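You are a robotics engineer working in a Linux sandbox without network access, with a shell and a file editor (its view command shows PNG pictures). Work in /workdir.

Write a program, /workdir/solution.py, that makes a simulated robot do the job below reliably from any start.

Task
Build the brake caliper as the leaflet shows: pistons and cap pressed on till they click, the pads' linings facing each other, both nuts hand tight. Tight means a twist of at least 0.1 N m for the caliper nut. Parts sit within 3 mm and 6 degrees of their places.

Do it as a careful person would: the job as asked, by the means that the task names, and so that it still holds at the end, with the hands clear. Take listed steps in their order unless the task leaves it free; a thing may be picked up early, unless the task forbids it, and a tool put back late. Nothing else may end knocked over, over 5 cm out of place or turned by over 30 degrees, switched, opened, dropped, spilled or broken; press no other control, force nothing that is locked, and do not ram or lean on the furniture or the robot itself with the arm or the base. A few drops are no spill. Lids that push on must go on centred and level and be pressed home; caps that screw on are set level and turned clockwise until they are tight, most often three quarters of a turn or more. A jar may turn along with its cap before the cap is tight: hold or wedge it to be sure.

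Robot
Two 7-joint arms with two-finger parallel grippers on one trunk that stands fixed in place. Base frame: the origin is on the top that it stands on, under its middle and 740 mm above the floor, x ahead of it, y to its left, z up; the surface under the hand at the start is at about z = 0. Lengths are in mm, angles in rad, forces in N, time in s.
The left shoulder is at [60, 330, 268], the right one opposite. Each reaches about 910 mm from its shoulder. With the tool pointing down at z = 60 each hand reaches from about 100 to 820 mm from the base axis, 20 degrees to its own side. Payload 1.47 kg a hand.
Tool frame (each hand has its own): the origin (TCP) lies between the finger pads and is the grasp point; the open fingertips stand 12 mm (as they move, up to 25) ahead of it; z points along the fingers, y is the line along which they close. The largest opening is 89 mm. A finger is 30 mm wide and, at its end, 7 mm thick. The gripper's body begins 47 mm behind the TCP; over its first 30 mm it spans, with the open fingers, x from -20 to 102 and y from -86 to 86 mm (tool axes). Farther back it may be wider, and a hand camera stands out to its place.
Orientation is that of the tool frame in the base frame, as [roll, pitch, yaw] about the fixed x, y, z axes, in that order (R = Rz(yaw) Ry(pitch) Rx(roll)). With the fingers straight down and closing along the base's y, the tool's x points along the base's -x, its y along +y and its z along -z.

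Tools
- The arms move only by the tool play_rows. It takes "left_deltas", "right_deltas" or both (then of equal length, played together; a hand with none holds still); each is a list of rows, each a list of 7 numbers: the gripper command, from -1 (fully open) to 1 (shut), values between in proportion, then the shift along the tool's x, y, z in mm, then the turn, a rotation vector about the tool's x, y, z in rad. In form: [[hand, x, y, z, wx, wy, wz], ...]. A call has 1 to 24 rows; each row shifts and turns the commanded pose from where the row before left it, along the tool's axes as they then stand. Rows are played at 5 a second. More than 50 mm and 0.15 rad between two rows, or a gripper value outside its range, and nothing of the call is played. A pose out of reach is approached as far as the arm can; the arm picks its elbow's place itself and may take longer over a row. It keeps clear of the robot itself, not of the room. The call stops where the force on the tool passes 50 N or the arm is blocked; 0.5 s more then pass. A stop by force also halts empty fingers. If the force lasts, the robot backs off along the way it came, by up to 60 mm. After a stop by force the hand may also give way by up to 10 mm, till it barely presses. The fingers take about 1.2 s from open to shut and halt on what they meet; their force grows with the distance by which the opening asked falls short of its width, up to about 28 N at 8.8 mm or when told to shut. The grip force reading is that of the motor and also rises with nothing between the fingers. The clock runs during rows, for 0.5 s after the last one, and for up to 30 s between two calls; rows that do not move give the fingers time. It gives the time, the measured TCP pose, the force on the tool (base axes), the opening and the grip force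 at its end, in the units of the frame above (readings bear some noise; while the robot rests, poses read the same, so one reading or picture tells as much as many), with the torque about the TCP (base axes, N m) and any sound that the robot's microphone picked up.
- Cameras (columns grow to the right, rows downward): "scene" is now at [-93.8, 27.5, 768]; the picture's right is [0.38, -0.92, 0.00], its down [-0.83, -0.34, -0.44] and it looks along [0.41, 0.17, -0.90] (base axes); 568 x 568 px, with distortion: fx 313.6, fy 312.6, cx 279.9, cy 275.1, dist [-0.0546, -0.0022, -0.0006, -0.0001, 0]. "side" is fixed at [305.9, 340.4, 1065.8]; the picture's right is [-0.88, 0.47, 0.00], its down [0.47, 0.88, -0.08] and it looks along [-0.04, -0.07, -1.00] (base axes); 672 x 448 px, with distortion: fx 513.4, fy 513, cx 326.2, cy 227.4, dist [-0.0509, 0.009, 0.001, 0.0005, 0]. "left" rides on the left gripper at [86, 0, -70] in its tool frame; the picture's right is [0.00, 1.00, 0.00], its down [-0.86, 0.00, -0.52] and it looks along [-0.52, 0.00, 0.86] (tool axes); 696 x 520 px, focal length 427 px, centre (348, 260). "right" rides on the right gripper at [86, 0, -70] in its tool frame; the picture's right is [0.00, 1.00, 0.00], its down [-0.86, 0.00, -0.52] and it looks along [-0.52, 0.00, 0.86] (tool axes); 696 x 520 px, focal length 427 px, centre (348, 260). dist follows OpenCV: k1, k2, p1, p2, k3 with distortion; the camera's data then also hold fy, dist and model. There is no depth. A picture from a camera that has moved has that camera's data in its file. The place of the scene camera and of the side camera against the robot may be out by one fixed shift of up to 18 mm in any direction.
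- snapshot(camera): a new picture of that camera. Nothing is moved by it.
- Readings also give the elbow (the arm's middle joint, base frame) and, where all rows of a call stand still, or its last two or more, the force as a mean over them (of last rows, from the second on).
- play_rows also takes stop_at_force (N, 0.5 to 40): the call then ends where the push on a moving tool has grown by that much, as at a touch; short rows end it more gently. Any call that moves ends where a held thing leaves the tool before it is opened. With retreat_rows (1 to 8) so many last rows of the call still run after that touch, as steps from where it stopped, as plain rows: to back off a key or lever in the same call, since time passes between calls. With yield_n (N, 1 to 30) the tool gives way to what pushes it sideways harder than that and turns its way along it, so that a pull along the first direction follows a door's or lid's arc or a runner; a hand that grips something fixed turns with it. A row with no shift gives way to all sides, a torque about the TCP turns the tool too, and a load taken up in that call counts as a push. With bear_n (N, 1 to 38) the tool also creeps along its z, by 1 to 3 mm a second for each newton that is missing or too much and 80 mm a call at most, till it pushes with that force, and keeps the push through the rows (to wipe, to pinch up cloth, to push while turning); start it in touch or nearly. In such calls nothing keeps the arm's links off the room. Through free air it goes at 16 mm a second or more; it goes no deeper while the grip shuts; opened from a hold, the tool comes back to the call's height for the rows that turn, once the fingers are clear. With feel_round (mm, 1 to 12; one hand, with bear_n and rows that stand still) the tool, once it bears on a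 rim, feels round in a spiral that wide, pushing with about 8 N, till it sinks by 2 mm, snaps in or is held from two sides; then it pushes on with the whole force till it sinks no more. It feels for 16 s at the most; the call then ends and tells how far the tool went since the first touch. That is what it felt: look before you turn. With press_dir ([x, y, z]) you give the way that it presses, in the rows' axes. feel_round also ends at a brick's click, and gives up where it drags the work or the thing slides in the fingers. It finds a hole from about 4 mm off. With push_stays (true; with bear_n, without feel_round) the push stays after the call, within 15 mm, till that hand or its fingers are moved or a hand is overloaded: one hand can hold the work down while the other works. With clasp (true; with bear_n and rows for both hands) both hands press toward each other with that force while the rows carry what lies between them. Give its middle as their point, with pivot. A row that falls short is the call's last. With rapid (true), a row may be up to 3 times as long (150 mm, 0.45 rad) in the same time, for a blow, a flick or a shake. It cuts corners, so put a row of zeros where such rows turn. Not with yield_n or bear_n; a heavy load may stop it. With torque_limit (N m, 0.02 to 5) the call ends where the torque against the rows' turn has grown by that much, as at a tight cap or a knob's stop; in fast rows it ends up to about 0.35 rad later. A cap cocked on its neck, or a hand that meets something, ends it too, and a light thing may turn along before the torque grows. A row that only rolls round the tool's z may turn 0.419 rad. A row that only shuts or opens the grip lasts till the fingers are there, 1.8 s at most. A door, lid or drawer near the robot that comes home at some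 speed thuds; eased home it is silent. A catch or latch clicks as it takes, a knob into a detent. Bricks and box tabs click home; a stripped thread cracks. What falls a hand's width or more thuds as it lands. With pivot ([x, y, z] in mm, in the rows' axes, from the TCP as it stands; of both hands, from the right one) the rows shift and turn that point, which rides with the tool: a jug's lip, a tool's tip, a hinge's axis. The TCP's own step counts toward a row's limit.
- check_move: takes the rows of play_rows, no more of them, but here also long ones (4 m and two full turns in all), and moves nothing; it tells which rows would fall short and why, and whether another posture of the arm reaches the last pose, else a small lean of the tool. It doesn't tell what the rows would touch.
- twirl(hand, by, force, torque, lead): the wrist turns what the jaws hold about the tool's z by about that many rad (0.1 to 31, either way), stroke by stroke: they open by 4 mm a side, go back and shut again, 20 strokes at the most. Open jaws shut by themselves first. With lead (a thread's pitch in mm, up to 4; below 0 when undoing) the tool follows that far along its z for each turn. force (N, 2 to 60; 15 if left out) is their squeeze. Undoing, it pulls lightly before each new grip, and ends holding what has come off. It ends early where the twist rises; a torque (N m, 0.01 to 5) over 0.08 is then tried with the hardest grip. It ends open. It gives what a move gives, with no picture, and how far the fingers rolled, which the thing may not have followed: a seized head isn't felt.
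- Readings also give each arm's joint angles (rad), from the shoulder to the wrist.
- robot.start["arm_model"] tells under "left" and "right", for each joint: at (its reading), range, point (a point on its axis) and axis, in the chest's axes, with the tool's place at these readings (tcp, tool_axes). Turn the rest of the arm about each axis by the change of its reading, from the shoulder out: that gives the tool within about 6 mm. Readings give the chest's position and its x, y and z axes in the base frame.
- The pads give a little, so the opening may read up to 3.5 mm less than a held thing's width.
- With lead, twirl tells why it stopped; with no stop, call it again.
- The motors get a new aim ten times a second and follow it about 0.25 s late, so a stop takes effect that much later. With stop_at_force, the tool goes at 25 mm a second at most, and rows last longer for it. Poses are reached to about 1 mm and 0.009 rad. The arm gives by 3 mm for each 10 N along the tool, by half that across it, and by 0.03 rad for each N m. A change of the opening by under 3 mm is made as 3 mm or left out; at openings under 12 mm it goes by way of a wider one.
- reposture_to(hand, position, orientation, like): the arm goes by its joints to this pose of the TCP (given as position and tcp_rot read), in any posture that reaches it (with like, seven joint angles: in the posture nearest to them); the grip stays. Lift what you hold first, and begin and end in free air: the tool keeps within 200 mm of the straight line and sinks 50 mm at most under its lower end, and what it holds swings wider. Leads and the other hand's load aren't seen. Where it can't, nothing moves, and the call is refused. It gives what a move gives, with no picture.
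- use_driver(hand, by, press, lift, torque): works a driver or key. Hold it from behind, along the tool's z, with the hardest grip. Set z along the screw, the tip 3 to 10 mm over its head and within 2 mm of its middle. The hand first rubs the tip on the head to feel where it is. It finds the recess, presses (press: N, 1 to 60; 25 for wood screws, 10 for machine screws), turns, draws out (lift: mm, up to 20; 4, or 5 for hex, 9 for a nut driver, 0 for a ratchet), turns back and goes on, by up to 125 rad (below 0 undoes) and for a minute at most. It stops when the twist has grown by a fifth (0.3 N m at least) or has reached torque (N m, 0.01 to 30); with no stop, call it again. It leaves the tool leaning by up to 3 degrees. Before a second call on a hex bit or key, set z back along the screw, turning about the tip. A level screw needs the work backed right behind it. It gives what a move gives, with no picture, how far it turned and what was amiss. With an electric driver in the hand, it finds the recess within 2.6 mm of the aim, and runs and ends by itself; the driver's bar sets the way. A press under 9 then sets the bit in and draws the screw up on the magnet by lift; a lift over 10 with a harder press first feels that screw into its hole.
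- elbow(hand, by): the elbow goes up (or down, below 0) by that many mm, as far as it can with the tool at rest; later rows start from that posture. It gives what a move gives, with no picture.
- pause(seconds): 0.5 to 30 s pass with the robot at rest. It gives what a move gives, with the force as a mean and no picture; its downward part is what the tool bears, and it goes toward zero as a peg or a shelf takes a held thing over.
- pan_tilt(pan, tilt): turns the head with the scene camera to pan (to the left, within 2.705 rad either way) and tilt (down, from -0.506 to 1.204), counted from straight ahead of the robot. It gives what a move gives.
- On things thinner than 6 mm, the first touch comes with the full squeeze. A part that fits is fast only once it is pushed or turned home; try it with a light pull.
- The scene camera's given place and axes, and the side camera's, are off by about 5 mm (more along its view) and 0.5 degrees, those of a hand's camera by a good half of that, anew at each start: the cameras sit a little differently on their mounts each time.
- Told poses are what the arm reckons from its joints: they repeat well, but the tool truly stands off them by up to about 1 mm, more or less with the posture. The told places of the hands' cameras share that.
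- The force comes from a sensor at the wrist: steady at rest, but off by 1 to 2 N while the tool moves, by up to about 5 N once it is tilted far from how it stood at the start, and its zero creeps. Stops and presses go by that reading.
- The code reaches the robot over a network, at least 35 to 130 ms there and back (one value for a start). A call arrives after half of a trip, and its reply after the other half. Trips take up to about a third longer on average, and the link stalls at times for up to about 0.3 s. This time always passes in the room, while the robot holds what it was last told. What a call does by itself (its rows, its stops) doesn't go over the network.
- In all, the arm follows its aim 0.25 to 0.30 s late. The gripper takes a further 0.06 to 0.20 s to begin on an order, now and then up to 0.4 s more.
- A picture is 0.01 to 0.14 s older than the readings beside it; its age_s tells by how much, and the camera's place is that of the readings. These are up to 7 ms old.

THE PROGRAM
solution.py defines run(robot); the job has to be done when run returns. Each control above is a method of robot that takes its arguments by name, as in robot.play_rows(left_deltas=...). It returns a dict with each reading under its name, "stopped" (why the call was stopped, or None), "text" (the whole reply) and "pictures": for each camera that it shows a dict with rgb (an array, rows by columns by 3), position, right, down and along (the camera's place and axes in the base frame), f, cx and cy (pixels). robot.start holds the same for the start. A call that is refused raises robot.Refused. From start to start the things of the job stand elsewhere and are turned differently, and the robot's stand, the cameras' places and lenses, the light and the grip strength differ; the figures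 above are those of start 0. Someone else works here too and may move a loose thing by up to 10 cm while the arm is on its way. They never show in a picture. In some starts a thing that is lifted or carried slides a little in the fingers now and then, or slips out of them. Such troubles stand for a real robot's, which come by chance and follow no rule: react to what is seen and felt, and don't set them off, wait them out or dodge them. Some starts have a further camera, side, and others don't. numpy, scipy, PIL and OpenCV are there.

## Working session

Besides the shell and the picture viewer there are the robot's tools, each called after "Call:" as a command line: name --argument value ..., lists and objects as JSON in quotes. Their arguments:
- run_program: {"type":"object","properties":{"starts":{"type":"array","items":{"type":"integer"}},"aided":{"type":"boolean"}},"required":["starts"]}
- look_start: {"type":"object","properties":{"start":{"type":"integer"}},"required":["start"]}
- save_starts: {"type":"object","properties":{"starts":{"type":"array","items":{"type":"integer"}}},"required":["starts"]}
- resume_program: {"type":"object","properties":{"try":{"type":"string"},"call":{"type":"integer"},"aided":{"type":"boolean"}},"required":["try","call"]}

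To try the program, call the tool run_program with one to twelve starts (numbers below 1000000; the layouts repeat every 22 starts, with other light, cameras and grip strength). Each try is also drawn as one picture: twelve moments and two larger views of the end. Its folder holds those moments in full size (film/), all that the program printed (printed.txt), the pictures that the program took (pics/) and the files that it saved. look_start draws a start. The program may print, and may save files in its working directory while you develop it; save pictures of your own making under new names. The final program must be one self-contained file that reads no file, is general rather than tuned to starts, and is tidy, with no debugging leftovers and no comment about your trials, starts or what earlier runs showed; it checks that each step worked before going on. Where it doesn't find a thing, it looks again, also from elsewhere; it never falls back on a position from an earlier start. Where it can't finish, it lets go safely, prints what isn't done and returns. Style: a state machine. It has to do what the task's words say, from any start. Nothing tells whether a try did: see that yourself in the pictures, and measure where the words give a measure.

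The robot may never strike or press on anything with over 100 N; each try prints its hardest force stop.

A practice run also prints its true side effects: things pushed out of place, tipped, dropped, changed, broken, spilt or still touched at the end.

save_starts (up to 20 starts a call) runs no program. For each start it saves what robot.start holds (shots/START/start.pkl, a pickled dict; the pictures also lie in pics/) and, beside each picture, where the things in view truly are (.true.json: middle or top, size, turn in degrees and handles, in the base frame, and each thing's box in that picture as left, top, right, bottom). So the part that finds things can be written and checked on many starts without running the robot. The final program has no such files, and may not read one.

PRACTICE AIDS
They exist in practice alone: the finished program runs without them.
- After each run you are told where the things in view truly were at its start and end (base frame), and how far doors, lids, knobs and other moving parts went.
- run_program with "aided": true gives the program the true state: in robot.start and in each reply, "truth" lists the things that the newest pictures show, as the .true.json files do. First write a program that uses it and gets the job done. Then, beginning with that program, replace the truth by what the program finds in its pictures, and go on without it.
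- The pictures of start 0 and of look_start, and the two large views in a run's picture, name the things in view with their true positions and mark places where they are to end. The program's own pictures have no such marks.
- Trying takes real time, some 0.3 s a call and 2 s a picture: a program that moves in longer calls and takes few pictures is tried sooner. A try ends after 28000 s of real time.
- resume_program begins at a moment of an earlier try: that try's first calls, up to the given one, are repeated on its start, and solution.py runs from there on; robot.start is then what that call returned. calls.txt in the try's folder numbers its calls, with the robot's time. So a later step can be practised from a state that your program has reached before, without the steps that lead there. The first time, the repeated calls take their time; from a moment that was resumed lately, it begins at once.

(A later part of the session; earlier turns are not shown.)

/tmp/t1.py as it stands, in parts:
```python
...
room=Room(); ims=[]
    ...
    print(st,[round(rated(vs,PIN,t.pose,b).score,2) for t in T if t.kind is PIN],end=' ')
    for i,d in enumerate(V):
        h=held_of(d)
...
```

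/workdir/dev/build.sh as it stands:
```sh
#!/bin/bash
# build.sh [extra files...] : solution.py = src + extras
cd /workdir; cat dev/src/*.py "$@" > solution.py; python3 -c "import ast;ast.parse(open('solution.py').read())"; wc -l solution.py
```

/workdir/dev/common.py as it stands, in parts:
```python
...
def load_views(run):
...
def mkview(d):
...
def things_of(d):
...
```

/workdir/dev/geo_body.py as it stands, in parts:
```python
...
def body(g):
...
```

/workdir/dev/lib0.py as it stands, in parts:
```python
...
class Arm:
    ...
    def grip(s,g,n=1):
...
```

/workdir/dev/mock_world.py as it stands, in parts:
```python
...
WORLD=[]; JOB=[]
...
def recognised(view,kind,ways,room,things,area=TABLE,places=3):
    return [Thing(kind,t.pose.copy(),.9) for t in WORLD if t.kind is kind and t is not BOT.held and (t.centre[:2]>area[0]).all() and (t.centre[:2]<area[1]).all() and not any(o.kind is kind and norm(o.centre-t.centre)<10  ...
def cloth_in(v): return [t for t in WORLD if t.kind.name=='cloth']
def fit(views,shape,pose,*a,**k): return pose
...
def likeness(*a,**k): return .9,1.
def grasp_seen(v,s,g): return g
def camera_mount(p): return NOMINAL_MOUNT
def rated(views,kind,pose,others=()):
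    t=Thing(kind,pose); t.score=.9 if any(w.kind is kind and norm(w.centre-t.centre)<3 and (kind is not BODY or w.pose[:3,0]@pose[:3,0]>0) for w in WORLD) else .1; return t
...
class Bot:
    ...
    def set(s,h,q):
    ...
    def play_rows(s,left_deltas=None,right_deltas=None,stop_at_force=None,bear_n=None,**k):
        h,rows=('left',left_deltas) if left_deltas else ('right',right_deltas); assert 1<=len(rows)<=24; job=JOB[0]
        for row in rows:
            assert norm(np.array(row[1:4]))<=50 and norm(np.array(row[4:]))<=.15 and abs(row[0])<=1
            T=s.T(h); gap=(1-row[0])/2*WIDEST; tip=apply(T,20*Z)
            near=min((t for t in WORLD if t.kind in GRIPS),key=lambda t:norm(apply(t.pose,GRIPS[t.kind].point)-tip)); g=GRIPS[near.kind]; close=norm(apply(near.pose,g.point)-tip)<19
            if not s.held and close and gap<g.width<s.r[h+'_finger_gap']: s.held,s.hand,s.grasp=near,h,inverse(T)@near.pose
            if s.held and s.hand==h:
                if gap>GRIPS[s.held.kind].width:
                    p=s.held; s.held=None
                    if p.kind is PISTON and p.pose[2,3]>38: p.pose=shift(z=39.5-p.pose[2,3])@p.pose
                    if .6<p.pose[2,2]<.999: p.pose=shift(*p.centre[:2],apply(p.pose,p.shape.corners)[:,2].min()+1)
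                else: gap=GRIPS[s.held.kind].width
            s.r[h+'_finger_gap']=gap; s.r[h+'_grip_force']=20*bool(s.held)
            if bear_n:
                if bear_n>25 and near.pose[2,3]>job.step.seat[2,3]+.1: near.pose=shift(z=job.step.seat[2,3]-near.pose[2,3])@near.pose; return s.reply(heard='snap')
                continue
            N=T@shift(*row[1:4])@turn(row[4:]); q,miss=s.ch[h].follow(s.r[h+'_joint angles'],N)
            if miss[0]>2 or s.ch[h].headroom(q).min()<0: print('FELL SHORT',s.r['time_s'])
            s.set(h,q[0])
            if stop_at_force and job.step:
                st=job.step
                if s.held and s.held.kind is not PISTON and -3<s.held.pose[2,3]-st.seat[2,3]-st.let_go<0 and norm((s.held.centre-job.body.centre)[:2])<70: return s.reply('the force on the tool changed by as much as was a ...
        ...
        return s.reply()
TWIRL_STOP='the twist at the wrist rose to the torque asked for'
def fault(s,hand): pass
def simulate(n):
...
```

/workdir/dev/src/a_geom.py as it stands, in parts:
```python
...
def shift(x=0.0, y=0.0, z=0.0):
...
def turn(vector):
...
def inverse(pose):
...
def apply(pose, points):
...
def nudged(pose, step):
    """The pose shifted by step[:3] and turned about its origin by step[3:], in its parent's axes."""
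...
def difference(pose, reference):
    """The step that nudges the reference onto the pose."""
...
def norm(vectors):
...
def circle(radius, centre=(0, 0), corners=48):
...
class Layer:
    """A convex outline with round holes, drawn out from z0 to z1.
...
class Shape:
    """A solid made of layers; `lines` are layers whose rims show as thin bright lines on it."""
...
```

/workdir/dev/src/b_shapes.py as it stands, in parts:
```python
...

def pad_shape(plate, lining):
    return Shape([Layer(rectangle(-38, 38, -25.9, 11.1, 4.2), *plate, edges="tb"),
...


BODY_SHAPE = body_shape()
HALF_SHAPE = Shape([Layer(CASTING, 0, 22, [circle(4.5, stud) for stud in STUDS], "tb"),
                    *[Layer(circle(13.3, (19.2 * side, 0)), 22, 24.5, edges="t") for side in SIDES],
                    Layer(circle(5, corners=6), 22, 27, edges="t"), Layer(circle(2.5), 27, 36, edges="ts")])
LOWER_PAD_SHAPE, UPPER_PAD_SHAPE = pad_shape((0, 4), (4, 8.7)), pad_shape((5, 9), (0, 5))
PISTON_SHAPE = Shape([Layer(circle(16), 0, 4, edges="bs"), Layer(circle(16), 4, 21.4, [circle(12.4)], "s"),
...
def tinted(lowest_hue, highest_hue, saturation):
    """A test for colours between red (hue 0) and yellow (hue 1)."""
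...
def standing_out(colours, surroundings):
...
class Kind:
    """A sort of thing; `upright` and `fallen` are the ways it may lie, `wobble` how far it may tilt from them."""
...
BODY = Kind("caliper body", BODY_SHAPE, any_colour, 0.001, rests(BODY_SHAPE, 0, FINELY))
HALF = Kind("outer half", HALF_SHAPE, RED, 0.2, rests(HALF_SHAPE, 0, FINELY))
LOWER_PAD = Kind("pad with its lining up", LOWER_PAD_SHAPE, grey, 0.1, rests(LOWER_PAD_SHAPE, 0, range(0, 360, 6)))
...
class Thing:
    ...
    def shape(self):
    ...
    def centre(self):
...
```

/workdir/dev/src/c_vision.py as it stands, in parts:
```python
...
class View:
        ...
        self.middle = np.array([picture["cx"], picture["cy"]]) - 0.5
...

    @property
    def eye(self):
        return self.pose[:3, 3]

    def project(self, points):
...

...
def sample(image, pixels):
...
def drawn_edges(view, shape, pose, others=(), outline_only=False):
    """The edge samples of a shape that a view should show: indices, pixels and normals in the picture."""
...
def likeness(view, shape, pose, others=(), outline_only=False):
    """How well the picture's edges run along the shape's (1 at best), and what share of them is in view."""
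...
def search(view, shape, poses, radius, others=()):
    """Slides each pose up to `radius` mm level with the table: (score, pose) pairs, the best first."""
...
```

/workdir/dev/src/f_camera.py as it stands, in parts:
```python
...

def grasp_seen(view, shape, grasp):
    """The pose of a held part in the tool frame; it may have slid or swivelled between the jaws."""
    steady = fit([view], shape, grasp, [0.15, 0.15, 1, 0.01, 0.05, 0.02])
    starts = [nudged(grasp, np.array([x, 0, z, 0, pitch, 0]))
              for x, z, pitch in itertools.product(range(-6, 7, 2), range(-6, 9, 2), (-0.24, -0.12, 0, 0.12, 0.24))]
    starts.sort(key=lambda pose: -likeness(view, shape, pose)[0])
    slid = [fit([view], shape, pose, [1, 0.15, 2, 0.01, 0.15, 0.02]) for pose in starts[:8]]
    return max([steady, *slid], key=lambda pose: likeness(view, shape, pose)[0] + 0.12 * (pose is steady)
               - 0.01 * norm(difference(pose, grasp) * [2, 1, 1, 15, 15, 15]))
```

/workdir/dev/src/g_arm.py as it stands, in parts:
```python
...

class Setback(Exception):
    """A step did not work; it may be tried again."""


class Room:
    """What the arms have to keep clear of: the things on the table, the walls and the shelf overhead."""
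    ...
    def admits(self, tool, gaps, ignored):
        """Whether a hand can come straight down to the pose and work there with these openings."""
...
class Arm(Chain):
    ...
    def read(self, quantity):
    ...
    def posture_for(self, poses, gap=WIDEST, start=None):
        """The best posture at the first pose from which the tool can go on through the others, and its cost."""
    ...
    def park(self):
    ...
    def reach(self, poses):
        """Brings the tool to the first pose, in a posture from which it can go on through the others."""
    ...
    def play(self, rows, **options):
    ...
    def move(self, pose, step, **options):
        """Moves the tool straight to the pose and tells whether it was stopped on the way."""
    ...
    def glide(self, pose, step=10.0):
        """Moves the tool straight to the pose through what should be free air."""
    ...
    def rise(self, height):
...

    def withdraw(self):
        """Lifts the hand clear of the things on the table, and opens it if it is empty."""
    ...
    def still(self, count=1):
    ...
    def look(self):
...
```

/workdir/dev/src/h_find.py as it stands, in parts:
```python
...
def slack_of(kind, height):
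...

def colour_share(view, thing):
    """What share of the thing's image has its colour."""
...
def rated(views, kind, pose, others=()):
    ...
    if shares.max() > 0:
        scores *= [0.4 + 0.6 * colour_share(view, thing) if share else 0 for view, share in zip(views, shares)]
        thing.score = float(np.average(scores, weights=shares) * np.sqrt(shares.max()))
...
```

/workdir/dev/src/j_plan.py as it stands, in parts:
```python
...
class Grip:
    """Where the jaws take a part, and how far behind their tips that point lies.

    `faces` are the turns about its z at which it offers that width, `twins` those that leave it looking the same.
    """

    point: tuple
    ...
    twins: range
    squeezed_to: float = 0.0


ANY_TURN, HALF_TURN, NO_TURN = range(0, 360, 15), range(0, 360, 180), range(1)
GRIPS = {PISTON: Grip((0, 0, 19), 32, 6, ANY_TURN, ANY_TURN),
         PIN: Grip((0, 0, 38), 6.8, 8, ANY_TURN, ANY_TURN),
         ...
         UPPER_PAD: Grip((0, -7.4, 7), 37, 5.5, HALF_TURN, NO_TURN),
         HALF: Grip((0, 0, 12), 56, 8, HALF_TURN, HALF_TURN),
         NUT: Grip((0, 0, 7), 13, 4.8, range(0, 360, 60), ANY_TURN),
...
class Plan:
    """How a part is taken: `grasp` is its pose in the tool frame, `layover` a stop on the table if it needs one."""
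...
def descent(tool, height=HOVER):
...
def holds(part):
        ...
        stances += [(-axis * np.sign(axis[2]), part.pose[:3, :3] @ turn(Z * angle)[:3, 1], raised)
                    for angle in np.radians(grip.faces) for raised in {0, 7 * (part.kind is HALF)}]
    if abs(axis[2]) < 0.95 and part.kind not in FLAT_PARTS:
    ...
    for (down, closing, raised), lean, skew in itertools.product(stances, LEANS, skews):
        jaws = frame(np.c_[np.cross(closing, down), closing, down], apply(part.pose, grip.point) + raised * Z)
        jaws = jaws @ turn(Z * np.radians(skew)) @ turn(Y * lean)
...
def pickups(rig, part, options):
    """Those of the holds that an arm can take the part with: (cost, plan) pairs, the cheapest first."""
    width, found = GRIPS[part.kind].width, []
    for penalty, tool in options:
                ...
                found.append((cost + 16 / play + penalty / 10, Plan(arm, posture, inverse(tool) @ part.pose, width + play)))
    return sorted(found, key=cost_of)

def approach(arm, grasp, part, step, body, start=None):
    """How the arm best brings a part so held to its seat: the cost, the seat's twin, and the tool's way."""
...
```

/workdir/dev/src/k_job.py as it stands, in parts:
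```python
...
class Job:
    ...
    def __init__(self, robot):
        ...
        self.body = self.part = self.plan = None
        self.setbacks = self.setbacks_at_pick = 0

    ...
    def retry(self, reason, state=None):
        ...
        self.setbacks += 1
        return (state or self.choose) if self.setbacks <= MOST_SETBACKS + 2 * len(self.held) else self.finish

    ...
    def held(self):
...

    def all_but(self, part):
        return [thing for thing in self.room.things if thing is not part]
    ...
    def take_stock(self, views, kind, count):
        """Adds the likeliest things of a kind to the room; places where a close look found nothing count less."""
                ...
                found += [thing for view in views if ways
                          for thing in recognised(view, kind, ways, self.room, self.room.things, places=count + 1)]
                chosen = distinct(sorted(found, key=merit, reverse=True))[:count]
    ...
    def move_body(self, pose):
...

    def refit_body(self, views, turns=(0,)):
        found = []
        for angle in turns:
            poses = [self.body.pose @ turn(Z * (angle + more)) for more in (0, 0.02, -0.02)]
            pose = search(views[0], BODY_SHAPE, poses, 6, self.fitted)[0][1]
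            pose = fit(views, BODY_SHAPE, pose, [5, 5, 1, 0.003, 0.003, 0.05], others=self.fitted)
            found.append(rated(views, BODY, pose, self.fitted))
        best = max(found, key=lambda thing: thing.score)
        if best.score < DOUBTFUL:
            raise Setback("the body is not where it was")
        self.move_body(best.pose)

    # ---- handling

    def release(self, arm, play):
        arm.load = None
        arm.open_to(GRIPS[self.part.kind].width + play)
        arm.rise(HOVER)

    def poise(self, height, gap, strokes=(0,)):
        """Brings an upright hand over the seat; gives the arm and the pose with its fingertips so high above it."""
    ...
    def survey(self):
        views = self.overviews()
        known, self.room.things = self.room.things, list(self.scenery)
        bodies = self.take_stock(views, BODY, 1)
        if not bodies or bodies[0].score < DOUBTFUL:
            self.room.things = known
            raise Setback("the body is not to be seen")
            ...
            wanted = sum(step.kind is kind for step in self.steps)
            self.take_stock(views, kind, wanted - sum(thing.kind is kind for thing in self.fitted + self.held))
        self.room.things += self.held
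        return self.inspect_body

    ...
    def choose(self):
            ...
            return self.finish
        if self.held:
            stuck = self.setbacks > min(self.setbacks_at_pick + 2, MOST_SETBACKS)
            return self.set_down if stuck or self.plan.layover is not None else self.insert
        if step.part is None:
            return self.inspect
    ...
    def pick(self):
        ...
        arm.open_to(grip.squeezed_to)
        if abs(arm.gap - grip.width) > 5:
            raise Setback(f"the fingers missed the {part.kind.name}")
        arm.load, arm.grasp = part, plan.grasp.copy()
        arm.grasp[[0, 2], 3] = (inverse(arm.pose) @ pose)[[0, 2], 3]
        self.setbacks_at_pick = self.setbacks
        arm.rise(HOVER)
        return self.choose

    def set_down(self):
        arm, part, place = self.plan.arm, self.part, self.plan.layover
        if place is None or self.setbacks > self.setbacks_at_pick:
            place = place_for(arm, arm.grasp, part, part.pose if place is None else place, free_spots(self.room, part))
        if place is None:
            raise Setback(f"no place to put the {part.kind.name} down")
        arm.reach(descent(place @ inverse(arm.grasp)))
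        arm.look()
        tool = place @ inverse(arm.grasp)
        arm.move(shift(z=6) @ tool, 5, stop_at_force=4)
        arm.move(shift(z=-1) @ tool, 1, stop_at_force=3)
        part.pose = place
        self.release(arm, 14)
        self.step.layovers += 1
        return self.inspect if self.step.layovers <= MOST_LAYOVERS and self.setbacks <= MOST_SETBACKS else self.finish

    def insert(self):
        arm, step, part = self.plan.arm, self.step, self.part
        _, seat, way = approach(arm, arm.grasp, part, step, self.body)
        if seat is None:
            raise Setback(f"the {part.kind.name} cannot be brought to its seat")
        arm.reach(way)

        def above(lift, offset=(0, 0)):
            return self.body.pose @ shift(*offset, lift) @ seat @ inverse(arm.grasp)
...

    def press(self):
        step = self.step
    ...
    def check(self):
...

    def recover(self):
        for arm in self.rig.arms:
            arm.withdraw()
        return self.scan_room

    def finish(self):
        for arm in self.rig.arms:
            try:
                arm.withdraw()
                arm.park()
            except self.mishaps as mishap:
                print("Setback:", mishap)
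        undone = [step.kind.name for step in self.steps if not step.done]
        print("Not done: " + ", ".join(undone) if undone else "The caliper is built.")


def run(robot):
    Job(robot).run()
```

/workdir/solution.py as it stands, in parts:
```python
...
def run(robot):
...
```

```bash
cd /workdir && python3 - <<'E'
def sub(p,pairs):
    s=open(p).read()
    for a,b in pairs:
        if isinstance(a,tuple): a=s[s.index(a[0]):s.index(a[1],s.index(a[0]))] if a[1] else s[s.index(a[0]):]
        assert a in s,a; s=s.replace(a,b)
    open(p,'w').write(s)
import inspect
open('dev/ed.py','w').write('''def sub(p,*pairs):
    p='/workdir/dev/src/'+p+'.py' if '/' not in p else p; s=open(p).read()
    for a,b in zip(pairs[::2],pairs[1::2]):
        if isinstance(a,tuple): a=s[s.index(a[0]):s.index(a[1],s.index(a[0]))] if a[1] else s[s.index(a[0]):]
        assert a in s,a; s=s.replace(a,b)
    open(p,'w').write(s)
''')
E
cd dev && python3 - <<'E'
from ed import sub
sub('h_find',('def colour_share','def rated'),'''def colour_share(view, thing, others):
    """What share of the thing's image has its colour."""
    rim = cv2.convexHull(np.float32(drawn_edges(view, thing.shape, thing.pose, others)[1]))[:, 0]
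    middle = (rim.min(0) + rim.max(0)) / 2
    inner, outer = (sample(view.smooth, np.vstack([middle + (rim - middle) * size for size in sizes]))
                    for sizes in ((0.25, 0.5, 0.75), (1.7, 2.2)))
    return thing.kind.colour(inner, outer).mean()


''','colour_share(view, thing) if','colour_share(view, thing, others) if')
sub('f_camera',('def grasp_seen',None),'''def grasp_seen(view, shape, grasp):
    """The pose of a held part in the tool frame; it may have slid or swivelled between the jaws."""
    def merit(pose):
        return likeness(view, shape, pose)[0] - norm(difference(pose, grasp) * [0.04, 0, 0.008, 0, 0.4, 0])

    starts = [nudged(grasp, np.array([x, 0, z, 0, pitch, 0]))
              for x, z, pitch in itertools.product((0, -3, 3), np.arange(-9, 14, 1.5), (0, -0.12, 0.12))]
    starts = [grasp, *sorted(starts, key=merit)[-8:]]
    return max((fit([view], shape, pose, [0.15, 0.15, 1.5, 0.01, 0.04, 0.02]) for pose in starts), key=merit)
''')
sub('j_plan','apply(part.pose, grip.point) + raised * Z)','apply(part.pose, grip.point) - raised * down)',
 'for raised in {0, 7 * (part.kind is HALF)}]','for raised in {0, grip.spare}]',
 '    squeezed_to: float = 0.0\n','    spare: float = 0.0\n    squeezed_to: float = 0.0\n',
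 'PISTON: Grip((0, 0, 19), 32, 6, ANY_TURN, ANY_TURN)','PISTON: Grip((0, 0, 16), 32, 6, ANY_TURN, ANY_TURN, spare=3)',
 'HALF: Grip((0, 0, 12), 56, 8, HALF_TURN, HALF_TURN)','HALF: Grip((0, 0, 12), 56, 8, HALF_TURN, HALF_TURN, spare=7)',
 '''those that leave it looking the same.
''','''those that leave it looking the same.
    Where room is short the jaws may take it `spare` mm higher up.
''')
sub('b_shapes','''HALF_SHAPE = Shape([Layer(CASTING, 0, 22, [circle(4.5, stud) for stud in STUDS], "tb"),
                    *[Layer(circle(13.3, (19.2 * side, 0)), 22, 24.5, edges="t") for side in SIDES],
                    Layer(circle(5, corners=6), 22, 27, edges="t"), Layer(circle(2.5), 27, 36, edges="ts")])
''','''HALF_SHAPE = Shape(half_layers(0))
CLOSED_BODY_SHAPE = Shape(BODY_SHAPE.layers + half_layers(TOWER_TOP))
''','def pad_shape','''def half_layers(z):
    return [Layer(CASTING, z, z + 22, [circle(4.5, stud) for stud in STUDS], "tb"),
            *[Layer(circle(13.3, (19.2 * side, 0)), z + 22, z + 24.5, edges="t") for side in SIDES],
            Layer(circle(5, corners=6), z + 22, z + 27, edges="t"), Layer(circle(2.5), z + 27, z + 36, edges="ts")]


def pad_shape''','HALF = Kind(','CLOSED_BODY = replace(BODY, shape=CLOSED_BODY_SHAPE)\nHALF = Kind(')
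sub('g_arm','    def withdraw(self):','''    def lower_load(self, height, beyond, feeling):
        """Lowers the held part to a height, or so far beyond till it touches; on a rim it may feel for the way in.

        Gives the distance that is left.
        """
        def left():
            return (self.pose @ self.grasp)[2, 3] - height

        before = np.inf
        while 1.0 < left() < before - 1.5:
            before = left()
            self.move(shift(z=-before - beyond) @ self.aim, 1.2, stop_at_force=4)
            if left() < SEATED:
                break
            if feeling:
                self.play(self.still(10), bear_n=8, feel_round=5, press_dir=(-self.pose[2, :3]).tolist())
                self.aim = self.pose
        return left()

    def withdraw(self):''','class Setback','SEATED = 2.3\n\n\nclass Setback')
sub('k_job','places=count + 1)]','places=count + 1 + 2 * self.setbacks)]',
('    def refit_body','    # ---- handling'),'''    def refit_body(self, views, turns=(0,)):
        share = max(likeness(view, BODY_SHAPE, self.body.pose, self.fitted)[1] for view in views)
        if share < 0.25:
            return
        found = []
        for angle in turns:
            poses = [self.body.pose @ turn(Z * (angle + more)) for more in (0, 0.02, -0.02)]
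            pose = search(views[0], BODY_SHAPE, poses, 6, self.fitted)[0][1]
            pose = fit(views, BODY_SHAPE, pose, [5, 5, 0.5, 0.003, 0.003, 0.05], others=self.fitted)
            found.append(rated(views, BODY, pose, self.fitted))
        best = max(found, key=lambda thing: thing.score)
        if best.score < DOUBTFUL * np.sqrt(share):
            raise Setback("the body is not where it was")
        self.move_body(best.pose)

''','bodies = self.take_stock(views, BODY, 1)','bodies = self.take_stock(views, CLOSED_BODY if any(part.kind is HALF for part in self.fitted) else BODY, 1)',
'for thing in self.fitted + self.held))\n        self.room.things += self.held\n','for thing in self.fitted))\n',
('        if self.held:\n            stuck','        if step.part is None'),'',
'        self.setbacks_at_pick = self.setbacks\n        arm.rise(HOVER)\n        return self.choose','        arm.rise(HOVER)\n        return self.insert if plan.layover is None else self.set_down',
'self.setbacks = self.setbacks_at_pick = 0','self.setbacks = 0',
('    def set_down','    def press'),'''    def set_down(self):
        self.put(self.plan.layover)
        self.step.layovers += 1
        return self.inspect if self.step.layovers <= MOST_LAYOVERS else self.finish

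    def insert(self):
        arm, step, part = self.plan.arm, self.step, self.part
        _, seat, way = approach(arm, self.plan.grasp, part, step, self.body)
        if seat is None:
            raise Setback(f"the {part.kind.name} cannot be brought to its seat")
        arm.reach(way)
        for _ in range(3):
            for lift in (12, 4):
                self.refit_body([arm.look()])
                arm.glide(shift(z=step.entry + lift) @ self.body.pose @ seat @ inverse(arm.grasp))
            left = arm.lower_load((self.body.pose @ seat)[2, 3] + step.let_go, 2.5 * (part.kind is not PISTON), True)
            if left < SEATED:
                step.part, step.lift, part.pose = part, step.let_go, self.body.pose @ step.seat
                self.release(arm, 8)
                return self.choose
            arm.rise(step.entry + 20 - step.let_go - left)
        raise Setback(f"the {part.kind.name} does not go into its seat")

''','    def poise','''    def put(self, place):
        arm, part = self.plan.arm, self.part
        arm.reach(descent(place @ inverse(self.plan.grasp)))
        arm.look()
        arm.glide(shift(z=22) @ place @ inverse(arm.grasp))
        arm.lower_load(place[2, 3], 1, part.kind is PIN)
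        part.pose = place
        self.release(arm, self.plan.opening - GRIPS[part.kind].width - 2)

    def poise''',
('    def recover','def run(robot)'),'''    def recover(self):
        for arm in self.rig.arms:
            arm.withdraw()
            if arm.load:
                self.put(arm.load.pose)
        return self.scan_room if self.setbacks <= MOST_SETBACKS else self.finish

    def finish(self):
        for arm in self.rig.arms:
            try:
                if arm.load:
                    arm.aim = arm.pose
                    arm.lower_load(0, 0, False)
                    arm.load = None
                arm.withdraw()
                arm.park()
            except self.mishaps as mishap:
                print("Setback:", mishap)
        undone = [step.kind.name for step in self.steps if not step.done]
        print("Not done: " + ", ".join(undone) if undone else "The caliper is built.")


''','        return (state or self.choose) if self.setbacks <= MOST_SETBACKS + 2 * len(self.held) else self.finish','        return (state or self.choose) if self.setbacks <= MOST_SETBACKS + 2 else self.finish',
('    @property\n    def held','    def all_but'),'')
E
cd ..; python3 - <<'E'
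s=open('/tmp/t1.py').read(); s=s[:s.index('    for i,d in enumerate(V):')]; open('/tmp/t1.py','w').write(s)
E
python3 /tmp/t1.py; echo; grep -h -A1 "pinned" runs/021_start{241,221,239,238}/log.txt | grep -B1 "== check" | grep pinned | tr -s ' ' | sed -E 's/^[0-9]+ pinned //' | sort | awk '{printf "%s; ", $0}' | sed 's/ tilt//g; s/\[ /[/g' | cut -c1-1900
```

```text
53 [354.58  88.44   3.36] 0.6
   [([354, 88], 0.6), ([296, -61], 0.43), ([383, -35], 0.23), ([394, 28], 0.21), ([438, -2], 0.18), ([404, -11], 0.09)]
56 [354.09  87.92   3.48] 0.64
   [([233, -87], 0.43), ([259, -26], 0.3), ([406, -170], 0.3), ([397, -60], 0.23), ([375, 101], 0.2), ([336, 77], 0.16), ([337, -86], 0.16)]
66 [353.57  89.37   3.42] 0.64
   [([353, 89], 0.64), ([164, -85], 0.35), ([175, 309], 0.26), ([163, 375], 0.22), ([281, 103], 0.17), ([391, 135], 0.14)]
241 [0.58, 0.7] 221 [0.62, 0.76] 232 [0.64, 0.53] 238 [0.64, 0.72] 231 [0.6, 0.7] 228 [0.83, 0.73] 239 [0.64, 0.54] 237 [0.52, 0.4] 
cap [1.04 -0.38 0.45] 0.36 0.85; cap [-0.34 -0.38 -0.08] 0.75 0.79; cap [0.31 0.68 0.23] 0.86 0.85; lining up [0.26 -0.28 0.28] 0.59 0.74; lining up [-0.32 0.08 -0.05] 0.19 0.74; lining up [-0.33 0.28 -0.31] 0.59 0.75; lining up [0.18 0.34 0.23] 0.64 0.78; ning down [0.04 -0.05 0.05] 0.5 0.83; ning down [0.33 -0.45 0.15] 0.23 0.86; ning down [-0.11 -0.19 0.13] 0.48 0.84; ning down [-0.53 -0.63 0.15] 0.35 0.86; nut [0.02 -0.06 0.62] 3.04 0.67; nut [0.17 -0.03 0.77] 2.57 0.94; nut [-0.08 0.09 0.17] 1.51 0.76; nut [-0.21 0.77 -0.28] 2.9 0.64; nut [0.12 0.19 0.17] 0.96 0.72; nut [0.29 0.08 0.51] 1.41 0.74; pin [0.17 -0.36 0.3 ] 0.12 0.78; pin [0.24 -0.47 0.1 ] 0.16 0.8; pin [0.28 -0.34 0.4 ] 0.35 0.73; pin [0.68 -0.32 0.67] 0.57 0.83; pin [-0.09 0.4 0.17] 0.84 0.89; pin [-0.34 0.13 0.01] 0.73 0.9; pin [-0.37 -0.15 0.82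] 0.35 0.87; pin [0.05 0.25 0.2 ] 0.68 0.9; piston [0.02 -0.04 0.17] 0.22 0.88; piston [0.04 -0.02 0.5 ] 0.56 0.96; piston [0.05 -0.01 0.06] 0.19 0.91; piston [0.05 0. -0.03] 0.7 0.92; piston [0.09 -0.29 0.01] 1.39 0.91; piston [0.24 -0.05 0.28] 0.27 0.93; piston [-0.03 -0.13 0.03] 0.18 0.9; piston [-0.04 -0. 0.49] 2.3 0.87; uter half [0.07 -0.17 0.03] 0.26 0.69; uter half [0.6 -0.47 -0.03] 0.05 0.68; uter half [-0.11 -0.88 0.46] 0.33 0.65; uter half [-0.4 -0.54 -0.1 ] 0.12 0.68; 
```

```bash
cd /workdir && cat > /tmp/t1.py <<'E'
import sys,re; sys.path.insert(0,'/workdir/dev')
from common import *
import common
def b2(c,s): return tinted(0.4,1.1,0.25)(c,None)&(np.ptp(np.log(c+15).sum(1))>-1)
def b3(c,s):
    sat=lambda c:(c[:,0]-c[:,2])/(c[:,0]+5)
    return tinted(0.4,1.1,0.25)(c,None)&(standing_out(c,s)|(sat(c)>np.percentile(sat(s),85)+.08))
for st in (241,221,232,238,231,228,239,237):
    V=load_views((21,st)); L=open(f'/workdir/runs/021_start{st}/log.txt').read(); print(st,end=': ')
    for m in re.finditer(r'v(\d+) v(\d+) \d+ +(?:body.*\n\d+ +)?pinned pin',L):
        vs=[mkview(V[int(i)]) for i in m.groups()]; T=things_of(V[min(int(m[2])+1,len(V)-1)])
        P=[t for t in T if t.kind is PIN]; t=min(P,key=lambda t:norm(vs[0].project(t.centre)-vs[0].middle)); o=[x for x in T if x is not t]; r=[]
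        for f in (any_colour,brass,b3):
            PIN.colour=f; r.append(str(round(100*rated(vs,PIN,t.pose,o).score)))
        print('/'.join(r),end=' ')
    print()
E
python3 /tmp/t1.py
```

```text
241: 82/65/68 80/80/80 92/54/56 70/69/69 
221: 93/86/86 77/60/60 90/83/83 87/86/87 
232: 82/82/82 74/58/58 83/68/71 81/56/56 
238: 95/91/91 85/85/85 80/64/64 80/80/80 87/85/87 
231: 89/61/65 77/72/72 89/61/63 13/10/10 14/6/6 5/2/2 9/4/4 12/11/11 
228: 75/75/75 74/59/59 83/83/83 77/56/56 
239: 87/87/87 89/69/70 87/87/87 81/81/81 
237: 83/82/83 86/73/74 84/84/84 67/58/58 
```

```bash
cd /workdir/dev && python3 - <<'E'
from ed import sub
sub('h_find','''    """What share of the thing's image has its colour."""
''','''    """What share of the thing's image has its colour. A standing pin mirrors what is around it."""
    if thing.kind is PIN and abs(thing.pose[2, 2]) > 0.7:
        return 1.0
''')
E
cd ..; cat > /tmp/t1.py <<'E'
import sys,re; sys.path.insert(0,'/workdir/dev')
from common import *
np.set_printoptions(precision=0,suppress=True,linewidth=200)
TR={241:(464,357),221:(503,342),232:(486,-12),238:(485,114),231:(460,278),228:(484,144),239:(522,191),237:(539,109)}
room=Room()
for st in TR:
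    V=load_views((21,st)); vs=[mkview(d) for d in V[:4]]; T=things_of(V[5]); L=[t for t in T if t.kind is LEAFLET][0]; room.things=T
    opts=[shift(x,y)@L.pose for x in range(-21,22,3) for y in range(-20,21,10)]
    sc=lambda p:rated(vs,LEAFLET,p).score
    opts.sort(key=sc); best=max((fit(vs,LEAFLET_SHAPE,p,[10,10,.1,.001,.001,.03],(10,6,4,2)) for p in opts[-4:]),key=sc)
    print(st,L.centre[:2]-TR[st],apply(best,LEAFLET_SHAPE.centre)[:2]-TR[st],round(sc(best),2),'false standing pin',round(max(t.score for v in vs for t in recognised(v,PIN,PIN.upright,room,T)),2))
E
time python3 /tmp/t1.py
```

```text
241 [-7.  5.] [ 2. -0.] 0.44 false standing pin 0.56
221 [16. -4.] [3. 0.] 0.44 false standing pin 0.4
232 [15.  1.] [ 2. -1.] 0.44 false standing pin 0.39
238 [  8. -10.] [2. 0.] 0.44 false standing pin 0.42
231 [27. -3.] [11. -0.] 0.37 false standing pin 0.5
228 [ 4. -7.] [1. 2.] 0.44 false standing pin 0.55
239 [44. 13.] [26. -5.] 0.15 false standing pin 0.66
237 [24. -1.] [3. 0.] 0.39 false standing pin 0.61
real	0m19.429s
user	0m18.915s
sys	0m0.880s
```

```bash
cd /workdir; python3 - <<'E'
s=open('/tmp/t1.py').read(); s=s[:s.index('    opts=[')]+'''    F=[t for v in vs for t in recognised(v,LEAFLET,LEAFLET.upright,room,[],BACK_OF_TABLE,2)]
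    b=max(F,key=lambda t:rated(vs,LEAFLET,t.pose).score); print(st,b.centre[:2]-TR[st],round(rated(vs,LEAFLET,b.pose).score,2),end='; ')
'''; open('/tmp/t1.py','w').write(s)
E
time python3 /tmp/t1.py
```

```text
241 [ 2. -1.] 0.47; 221 [-92.   5.] 0.17; 232 [ 2. -0.] 0.44; 238 [0. 0.] 0.44; 231 [ 2. -2.] 0.46; 228 [0. 2.] 0.43; 239 [-156. -270.] 0.17; 237 [-169. -228.] 0.15; 
real	0m44.213s
user	0m44.146s
sys	0m0.348s
```

```bash
cd /workdir/dev && python3 - <<'E'
from ed import sub
sub('h_find','def cloth_in','''def leaflet_near(views, pose):
    """The leaflet's pose in the hand cameras' views, from the rough one that the scene camera gives."""
    def score(option):
        return rated(views, LEAFLET, option).score

    options = [nudged(pose, np.array([x, y, 0, 0, 0, angle]))
               for x, y, angle in itertools.product(range(-60, 25, 3), (-15, 0, 15), (-0.04, -0.02, 0, 0.02, 0.04))]
    return max((fit(views, LEAFLET_SHAPE, option, slack_of(LEAFLET, 0.1), (10, 6, 4, 2))
                for option in sorted(options, key=score)[-6:]), key=score)


def cloth_in''')
sub('k_job','''        known, self.room.things = self.room.things, list(self.scenery)
''','''        known, self.room.things = self.room.things, list(self.scenery)
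        for leaflet in self.room.all(LEAFLET):
            leaflet.pose = leaflet_near(views, leaflet.pose)
''','''        if abs(arm.gap - grip.width) > 5:
''','''        if abs(arm.gap - grip.width) > 5:
            self.duds.append(part)
''')
sub('./mock_world.py','def cloth_in','def leaflet_near(v,p): return p\ndef cloth_in',"    return [Thing(kind,t.pose.copy(),.9) for t in WORLD if t.kind is kind and","    return [Thing(kind,t.pose.copy(),.9) for t in WORLD if t.kind.name==kind.name and")
E
cd ..; python3 - <<'E'
s=open('/tmp/t1.py').read(); s=s[:s.index('    F=[')]+'''    b=rated(vs,LEAFLET,leaflet_near(vs,L.pose)); print(st,b.centre[:2]-TR[st],round(b.score,2),end='; ')
for st in (238,237):
    V=load_views((21,st))
    for k in (0,1,2):
        vs=[mkview(d) for d in V[len(V)-4-4*k:len(V)-4*k]]; b=max((t for v in vs for t in recognised(v,CLOSED_BODY,BODY.upright,room,[],places=2)),key=lambda t:t.score); print(b.centre,round(b.score,2),end=' ')
'''; open('/tmp/t1.py','w').write(s)
E
time python3 /tmp/t1.py; python3 dev/mock.py 18 11
```

```text
241 [2. 1.] 0.44; 221 [3. 0.] 0.44; 232 [ 2. -1.] 0.44; 238 [2. 0.] 0.44; 231 [ 2. -2.] 0.46; 228 [1. 2.] 0.44; 239 [ 1. -0.] 0.4; 237 [2. 1.] 0.42; [222.  14.  60.] 0.74 [222.  14.  60.] 0.77 [222.  13.  60.] 0.75 [200. -48.  60.] 0.79 [200. -48.  60.] 0.67 [200. -48.  60.] 0.72 18 3s calls 154 | Setback: the body is not to be seen x8 | Not done: piston, piston, pin, pin, pad with its lining up, pad with its lining down, outer half, nut, nut, cap x1
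11 4s calls 153 | Setback: the body is not to be seen x8 | Not done: piston, piston, pin, pin, pad with its lining up, pad with its lining down, outer half, nut, nut, cap x1
real	1m40.681s
user	1m40.577s
sys	0m0.356s
```

```bash
cd /workdir; grep -n "def recognised" -A1 dev/mock_world.py | cut -c1-200; grep -n "def rated" -A1 dev/mock_world.py | cut -c1-100; grep -n "resting" dev/src/*.py dev/mock_world.py | cut -c1-190
```

```text
27:def recognised(view,kind,ways,room,things,area=TABLE,places=3):
28-    return [Thing(kind,t.pose.copy(),.9) for t in WORLD if t.kind.name==kind.name and t is not BOT.held and (t.centre[:2]>area[0]).all() and (t.centre[:2]<area[1]).all() and not any(o.kind is kind 
36:def rated(views,kind,pose,others=()):
37-    t=Thing(kind,pose); t.score=.9 if any(w.kind is kind and norm(w.centre-t.centre)<3 and (kind 
dev/src/b_shapes.py:61:def resting(shape, pose):
dev/src/b_shapes.py:68:    return [resting(shape, turn(Z * a) @ turn(Y * b) @ turn(Z * c))
dev/src/j_plan.py:181:        places = [shift(*spot) @ turn(Z * bearing) @ resting(part.shape, frame(lying[:3, :3])) for bearing in np.arange(12) * PI / 6]
dev/src/j_plan.py:196:            lying = resting(part.shape, frame((DOWN @ pitch @ plan.grasp)[:3, :3]))
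dev/mock_world.py:17:        P=shift(*t['centre'])@R@shift(*-k.shape.centre); P=shift(z=max(0,t['foot_top_z'][0]))@resting(k.shape,P) if k is not HALF else P
```

```bash
cd /workdir/dev; python3 - <<'E'
from ed import sub
sub('./mock_world.py',"P=shift(z=max(0,t['foot_top_z'][0]))@","P=shift(*t['centre'][:2],max(0,t['foot_top_z'][0]))@","def fault(s,hand): pass",'''SEEN=set()
def fault(s,hand):
    if s.held and s.hand==hand and (s.held.kind not in SEEN or s.fault=='always'): SEEN.add(s.held.kind); return 'blocked'
''')
E
cd ..; python3 dev/mock.py 18 11; FAULT=once python3 dev/mock.py 19; FAULT=always python3 dev/mock.py 3; dev/build.sh dev/dbg.py
```

```text
11 47s calls 393 L0 L10 L20 L20 L0 L0 L12 R0 L55 R10 | The caliper is built. x1
18 113s calls 431 R10 R0 R10 R10 R0 R0 L9 L20 L30~ L0~ L0~ L10~ L0~ L10~ L0~ | Not done: nut, cap x1
19 85s calls 683 R10 L0 R10 R10 R10 R10 L0 L0 L0 L0 R8 R0 L0 L0 L0 L0 L0 | Setback: blocked x7 | The caliper is built. x1
3 24s calls 69 R10 | Setback: blocked x10 | Not done: piston, piston, pin, pin, pad with its lining up, pad with its lining down, outer half, nut, nut, cap x1
1774 solution.py
```

```bash
cd /workdir; grep -E "LAYOVER|inspect nut" /tmp/mock18/log.txt | tr -s ' ' | sed 's/np.float64//; s/array//' | cut -c1-150 | head -9
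```

```text
260 == inspect nut cpu1 [ 168. -303. 15.] tilt 0.0 score 0.9
303 == inspect nut cpu0 [ 117. -174. 8.24] tilt 93.0 score 0.9
310 == pick nut cpu5 left [-14.32 -6.99 26.19] lean 30.0 gap 13.0 20.0 q6 1.28 ('LAYOVER', ([278.15, -85.7 , 8.55]), (93.0))
322 == inspect nut cpu0 [279.97 -80.03 7.25] tilt 93.0 score 0.9
329 == pick nut cpu9 left [ 6.99 0. 20.08] lean 0.02 gap 13.0 20.0 q6 0.69 ('LAYOVER', ([321.25, -65.86, 8.55]), (93.0))
340 == inspect nut cpu0 [320. -59.94 7.27] tilt 93.01 score 0.9
347 == pick nut cpu9 left [ 6.99 0. 20.08] lean 0.02 gap 13.0 20.0 q6 0.7 ('LAYOVER', ([281.25, -85.86, 8.55]), (93.0))
358 == inspect nut cpu0 [279.96 -79.95 7.27] tilt 93.02 score 0.9
365 == pick nut cpu10 left [13.77 0. 18.87] lean 10.01 gap 13.0 20.0 q6 0.93 ('LAYOVER', ([321.24, -65.86, 8.55]), (93.0))
```

```bash
cd /workdir/dev; python3 - <<'E'
from ed import sub
sub('j_plan',('    width, found = GRIPS[part.kind].width, []','    return sorted(found'),'''    grip, found = GRIPS[part.kind], []
    for penalty, hold in options:
        for shallower, play in itertools.product((0, 0.3, 0.7), (16, 8)):
            tool, opening = shift(z=shallower * grip.inset) @ hold, grip.width + play
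            if rig.room.admits(tool, (grip.width, opening), [part]):
                break
        else:
            continue
        for arm in rig.arms:
            posture, cost = arm.posture_for(descent(tool), opening + 1)
            if posture is not None:
                cost += 16 / play + 6 * shallower + penalty / 10
                found.append((cost, Plan(arm, posture, inverse(tool) @ part.pose, opening)))
''')
sub('./mock_world.py',"                    if .6<p.pose[2,2]<.999: p.pose=shift(*p.centre[:2],apply(p.pose,p.shape.corners)[:,2].min()+1)","                    low=apply(p.pose,p.shape.corners)[:,2].min(); floor=9*(low>5)\n                    if low<10: p.pose=shift(z=floor-low-.3*(p.pose[2,2]<.5))@p.pose\n                    if .6<p.pose[2,2]<.999 and p.kind is NUT: p.pose=shift(*p.centre[:2],floor)")
E
cd ..; python3 dev/mock.py 18 12 16 17 4 8; dev/build.sh dev/dbg.py
```

```text
18 91s calls 419 R10 R0 R10 R10 R0 R0 L9 L20 L30~ L10~ L0 L10 | The caliper is built. x1
12 95s calls 434 R0 R0 R10 R10 R0 L0 R8 L10 R30~ R10~ R0 L0 | The caliper is built. x1
17 94s calls 463 R0 R0 R10 R10 L0 L0 R13 L0 L30~ L0~ L30~ L10~ L0 L0 | The caliper is built. x1
16 101s calls 431 L0 L10 L20 L20 L0 L0 L11 L0 L10~ R0~ R0 R0 | The caliper is built. x1
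4 53s calls 417 R0 R0 R10 R10 L0 L0 R8 R29 R30~ R10~ R0 R0 | The caliper is built. x1
8 56s calls 380 L20 R0 R10 R10 R0 R0 L5 L0 R52 L10 | The caliper is built. x1
1780 solution.py
```

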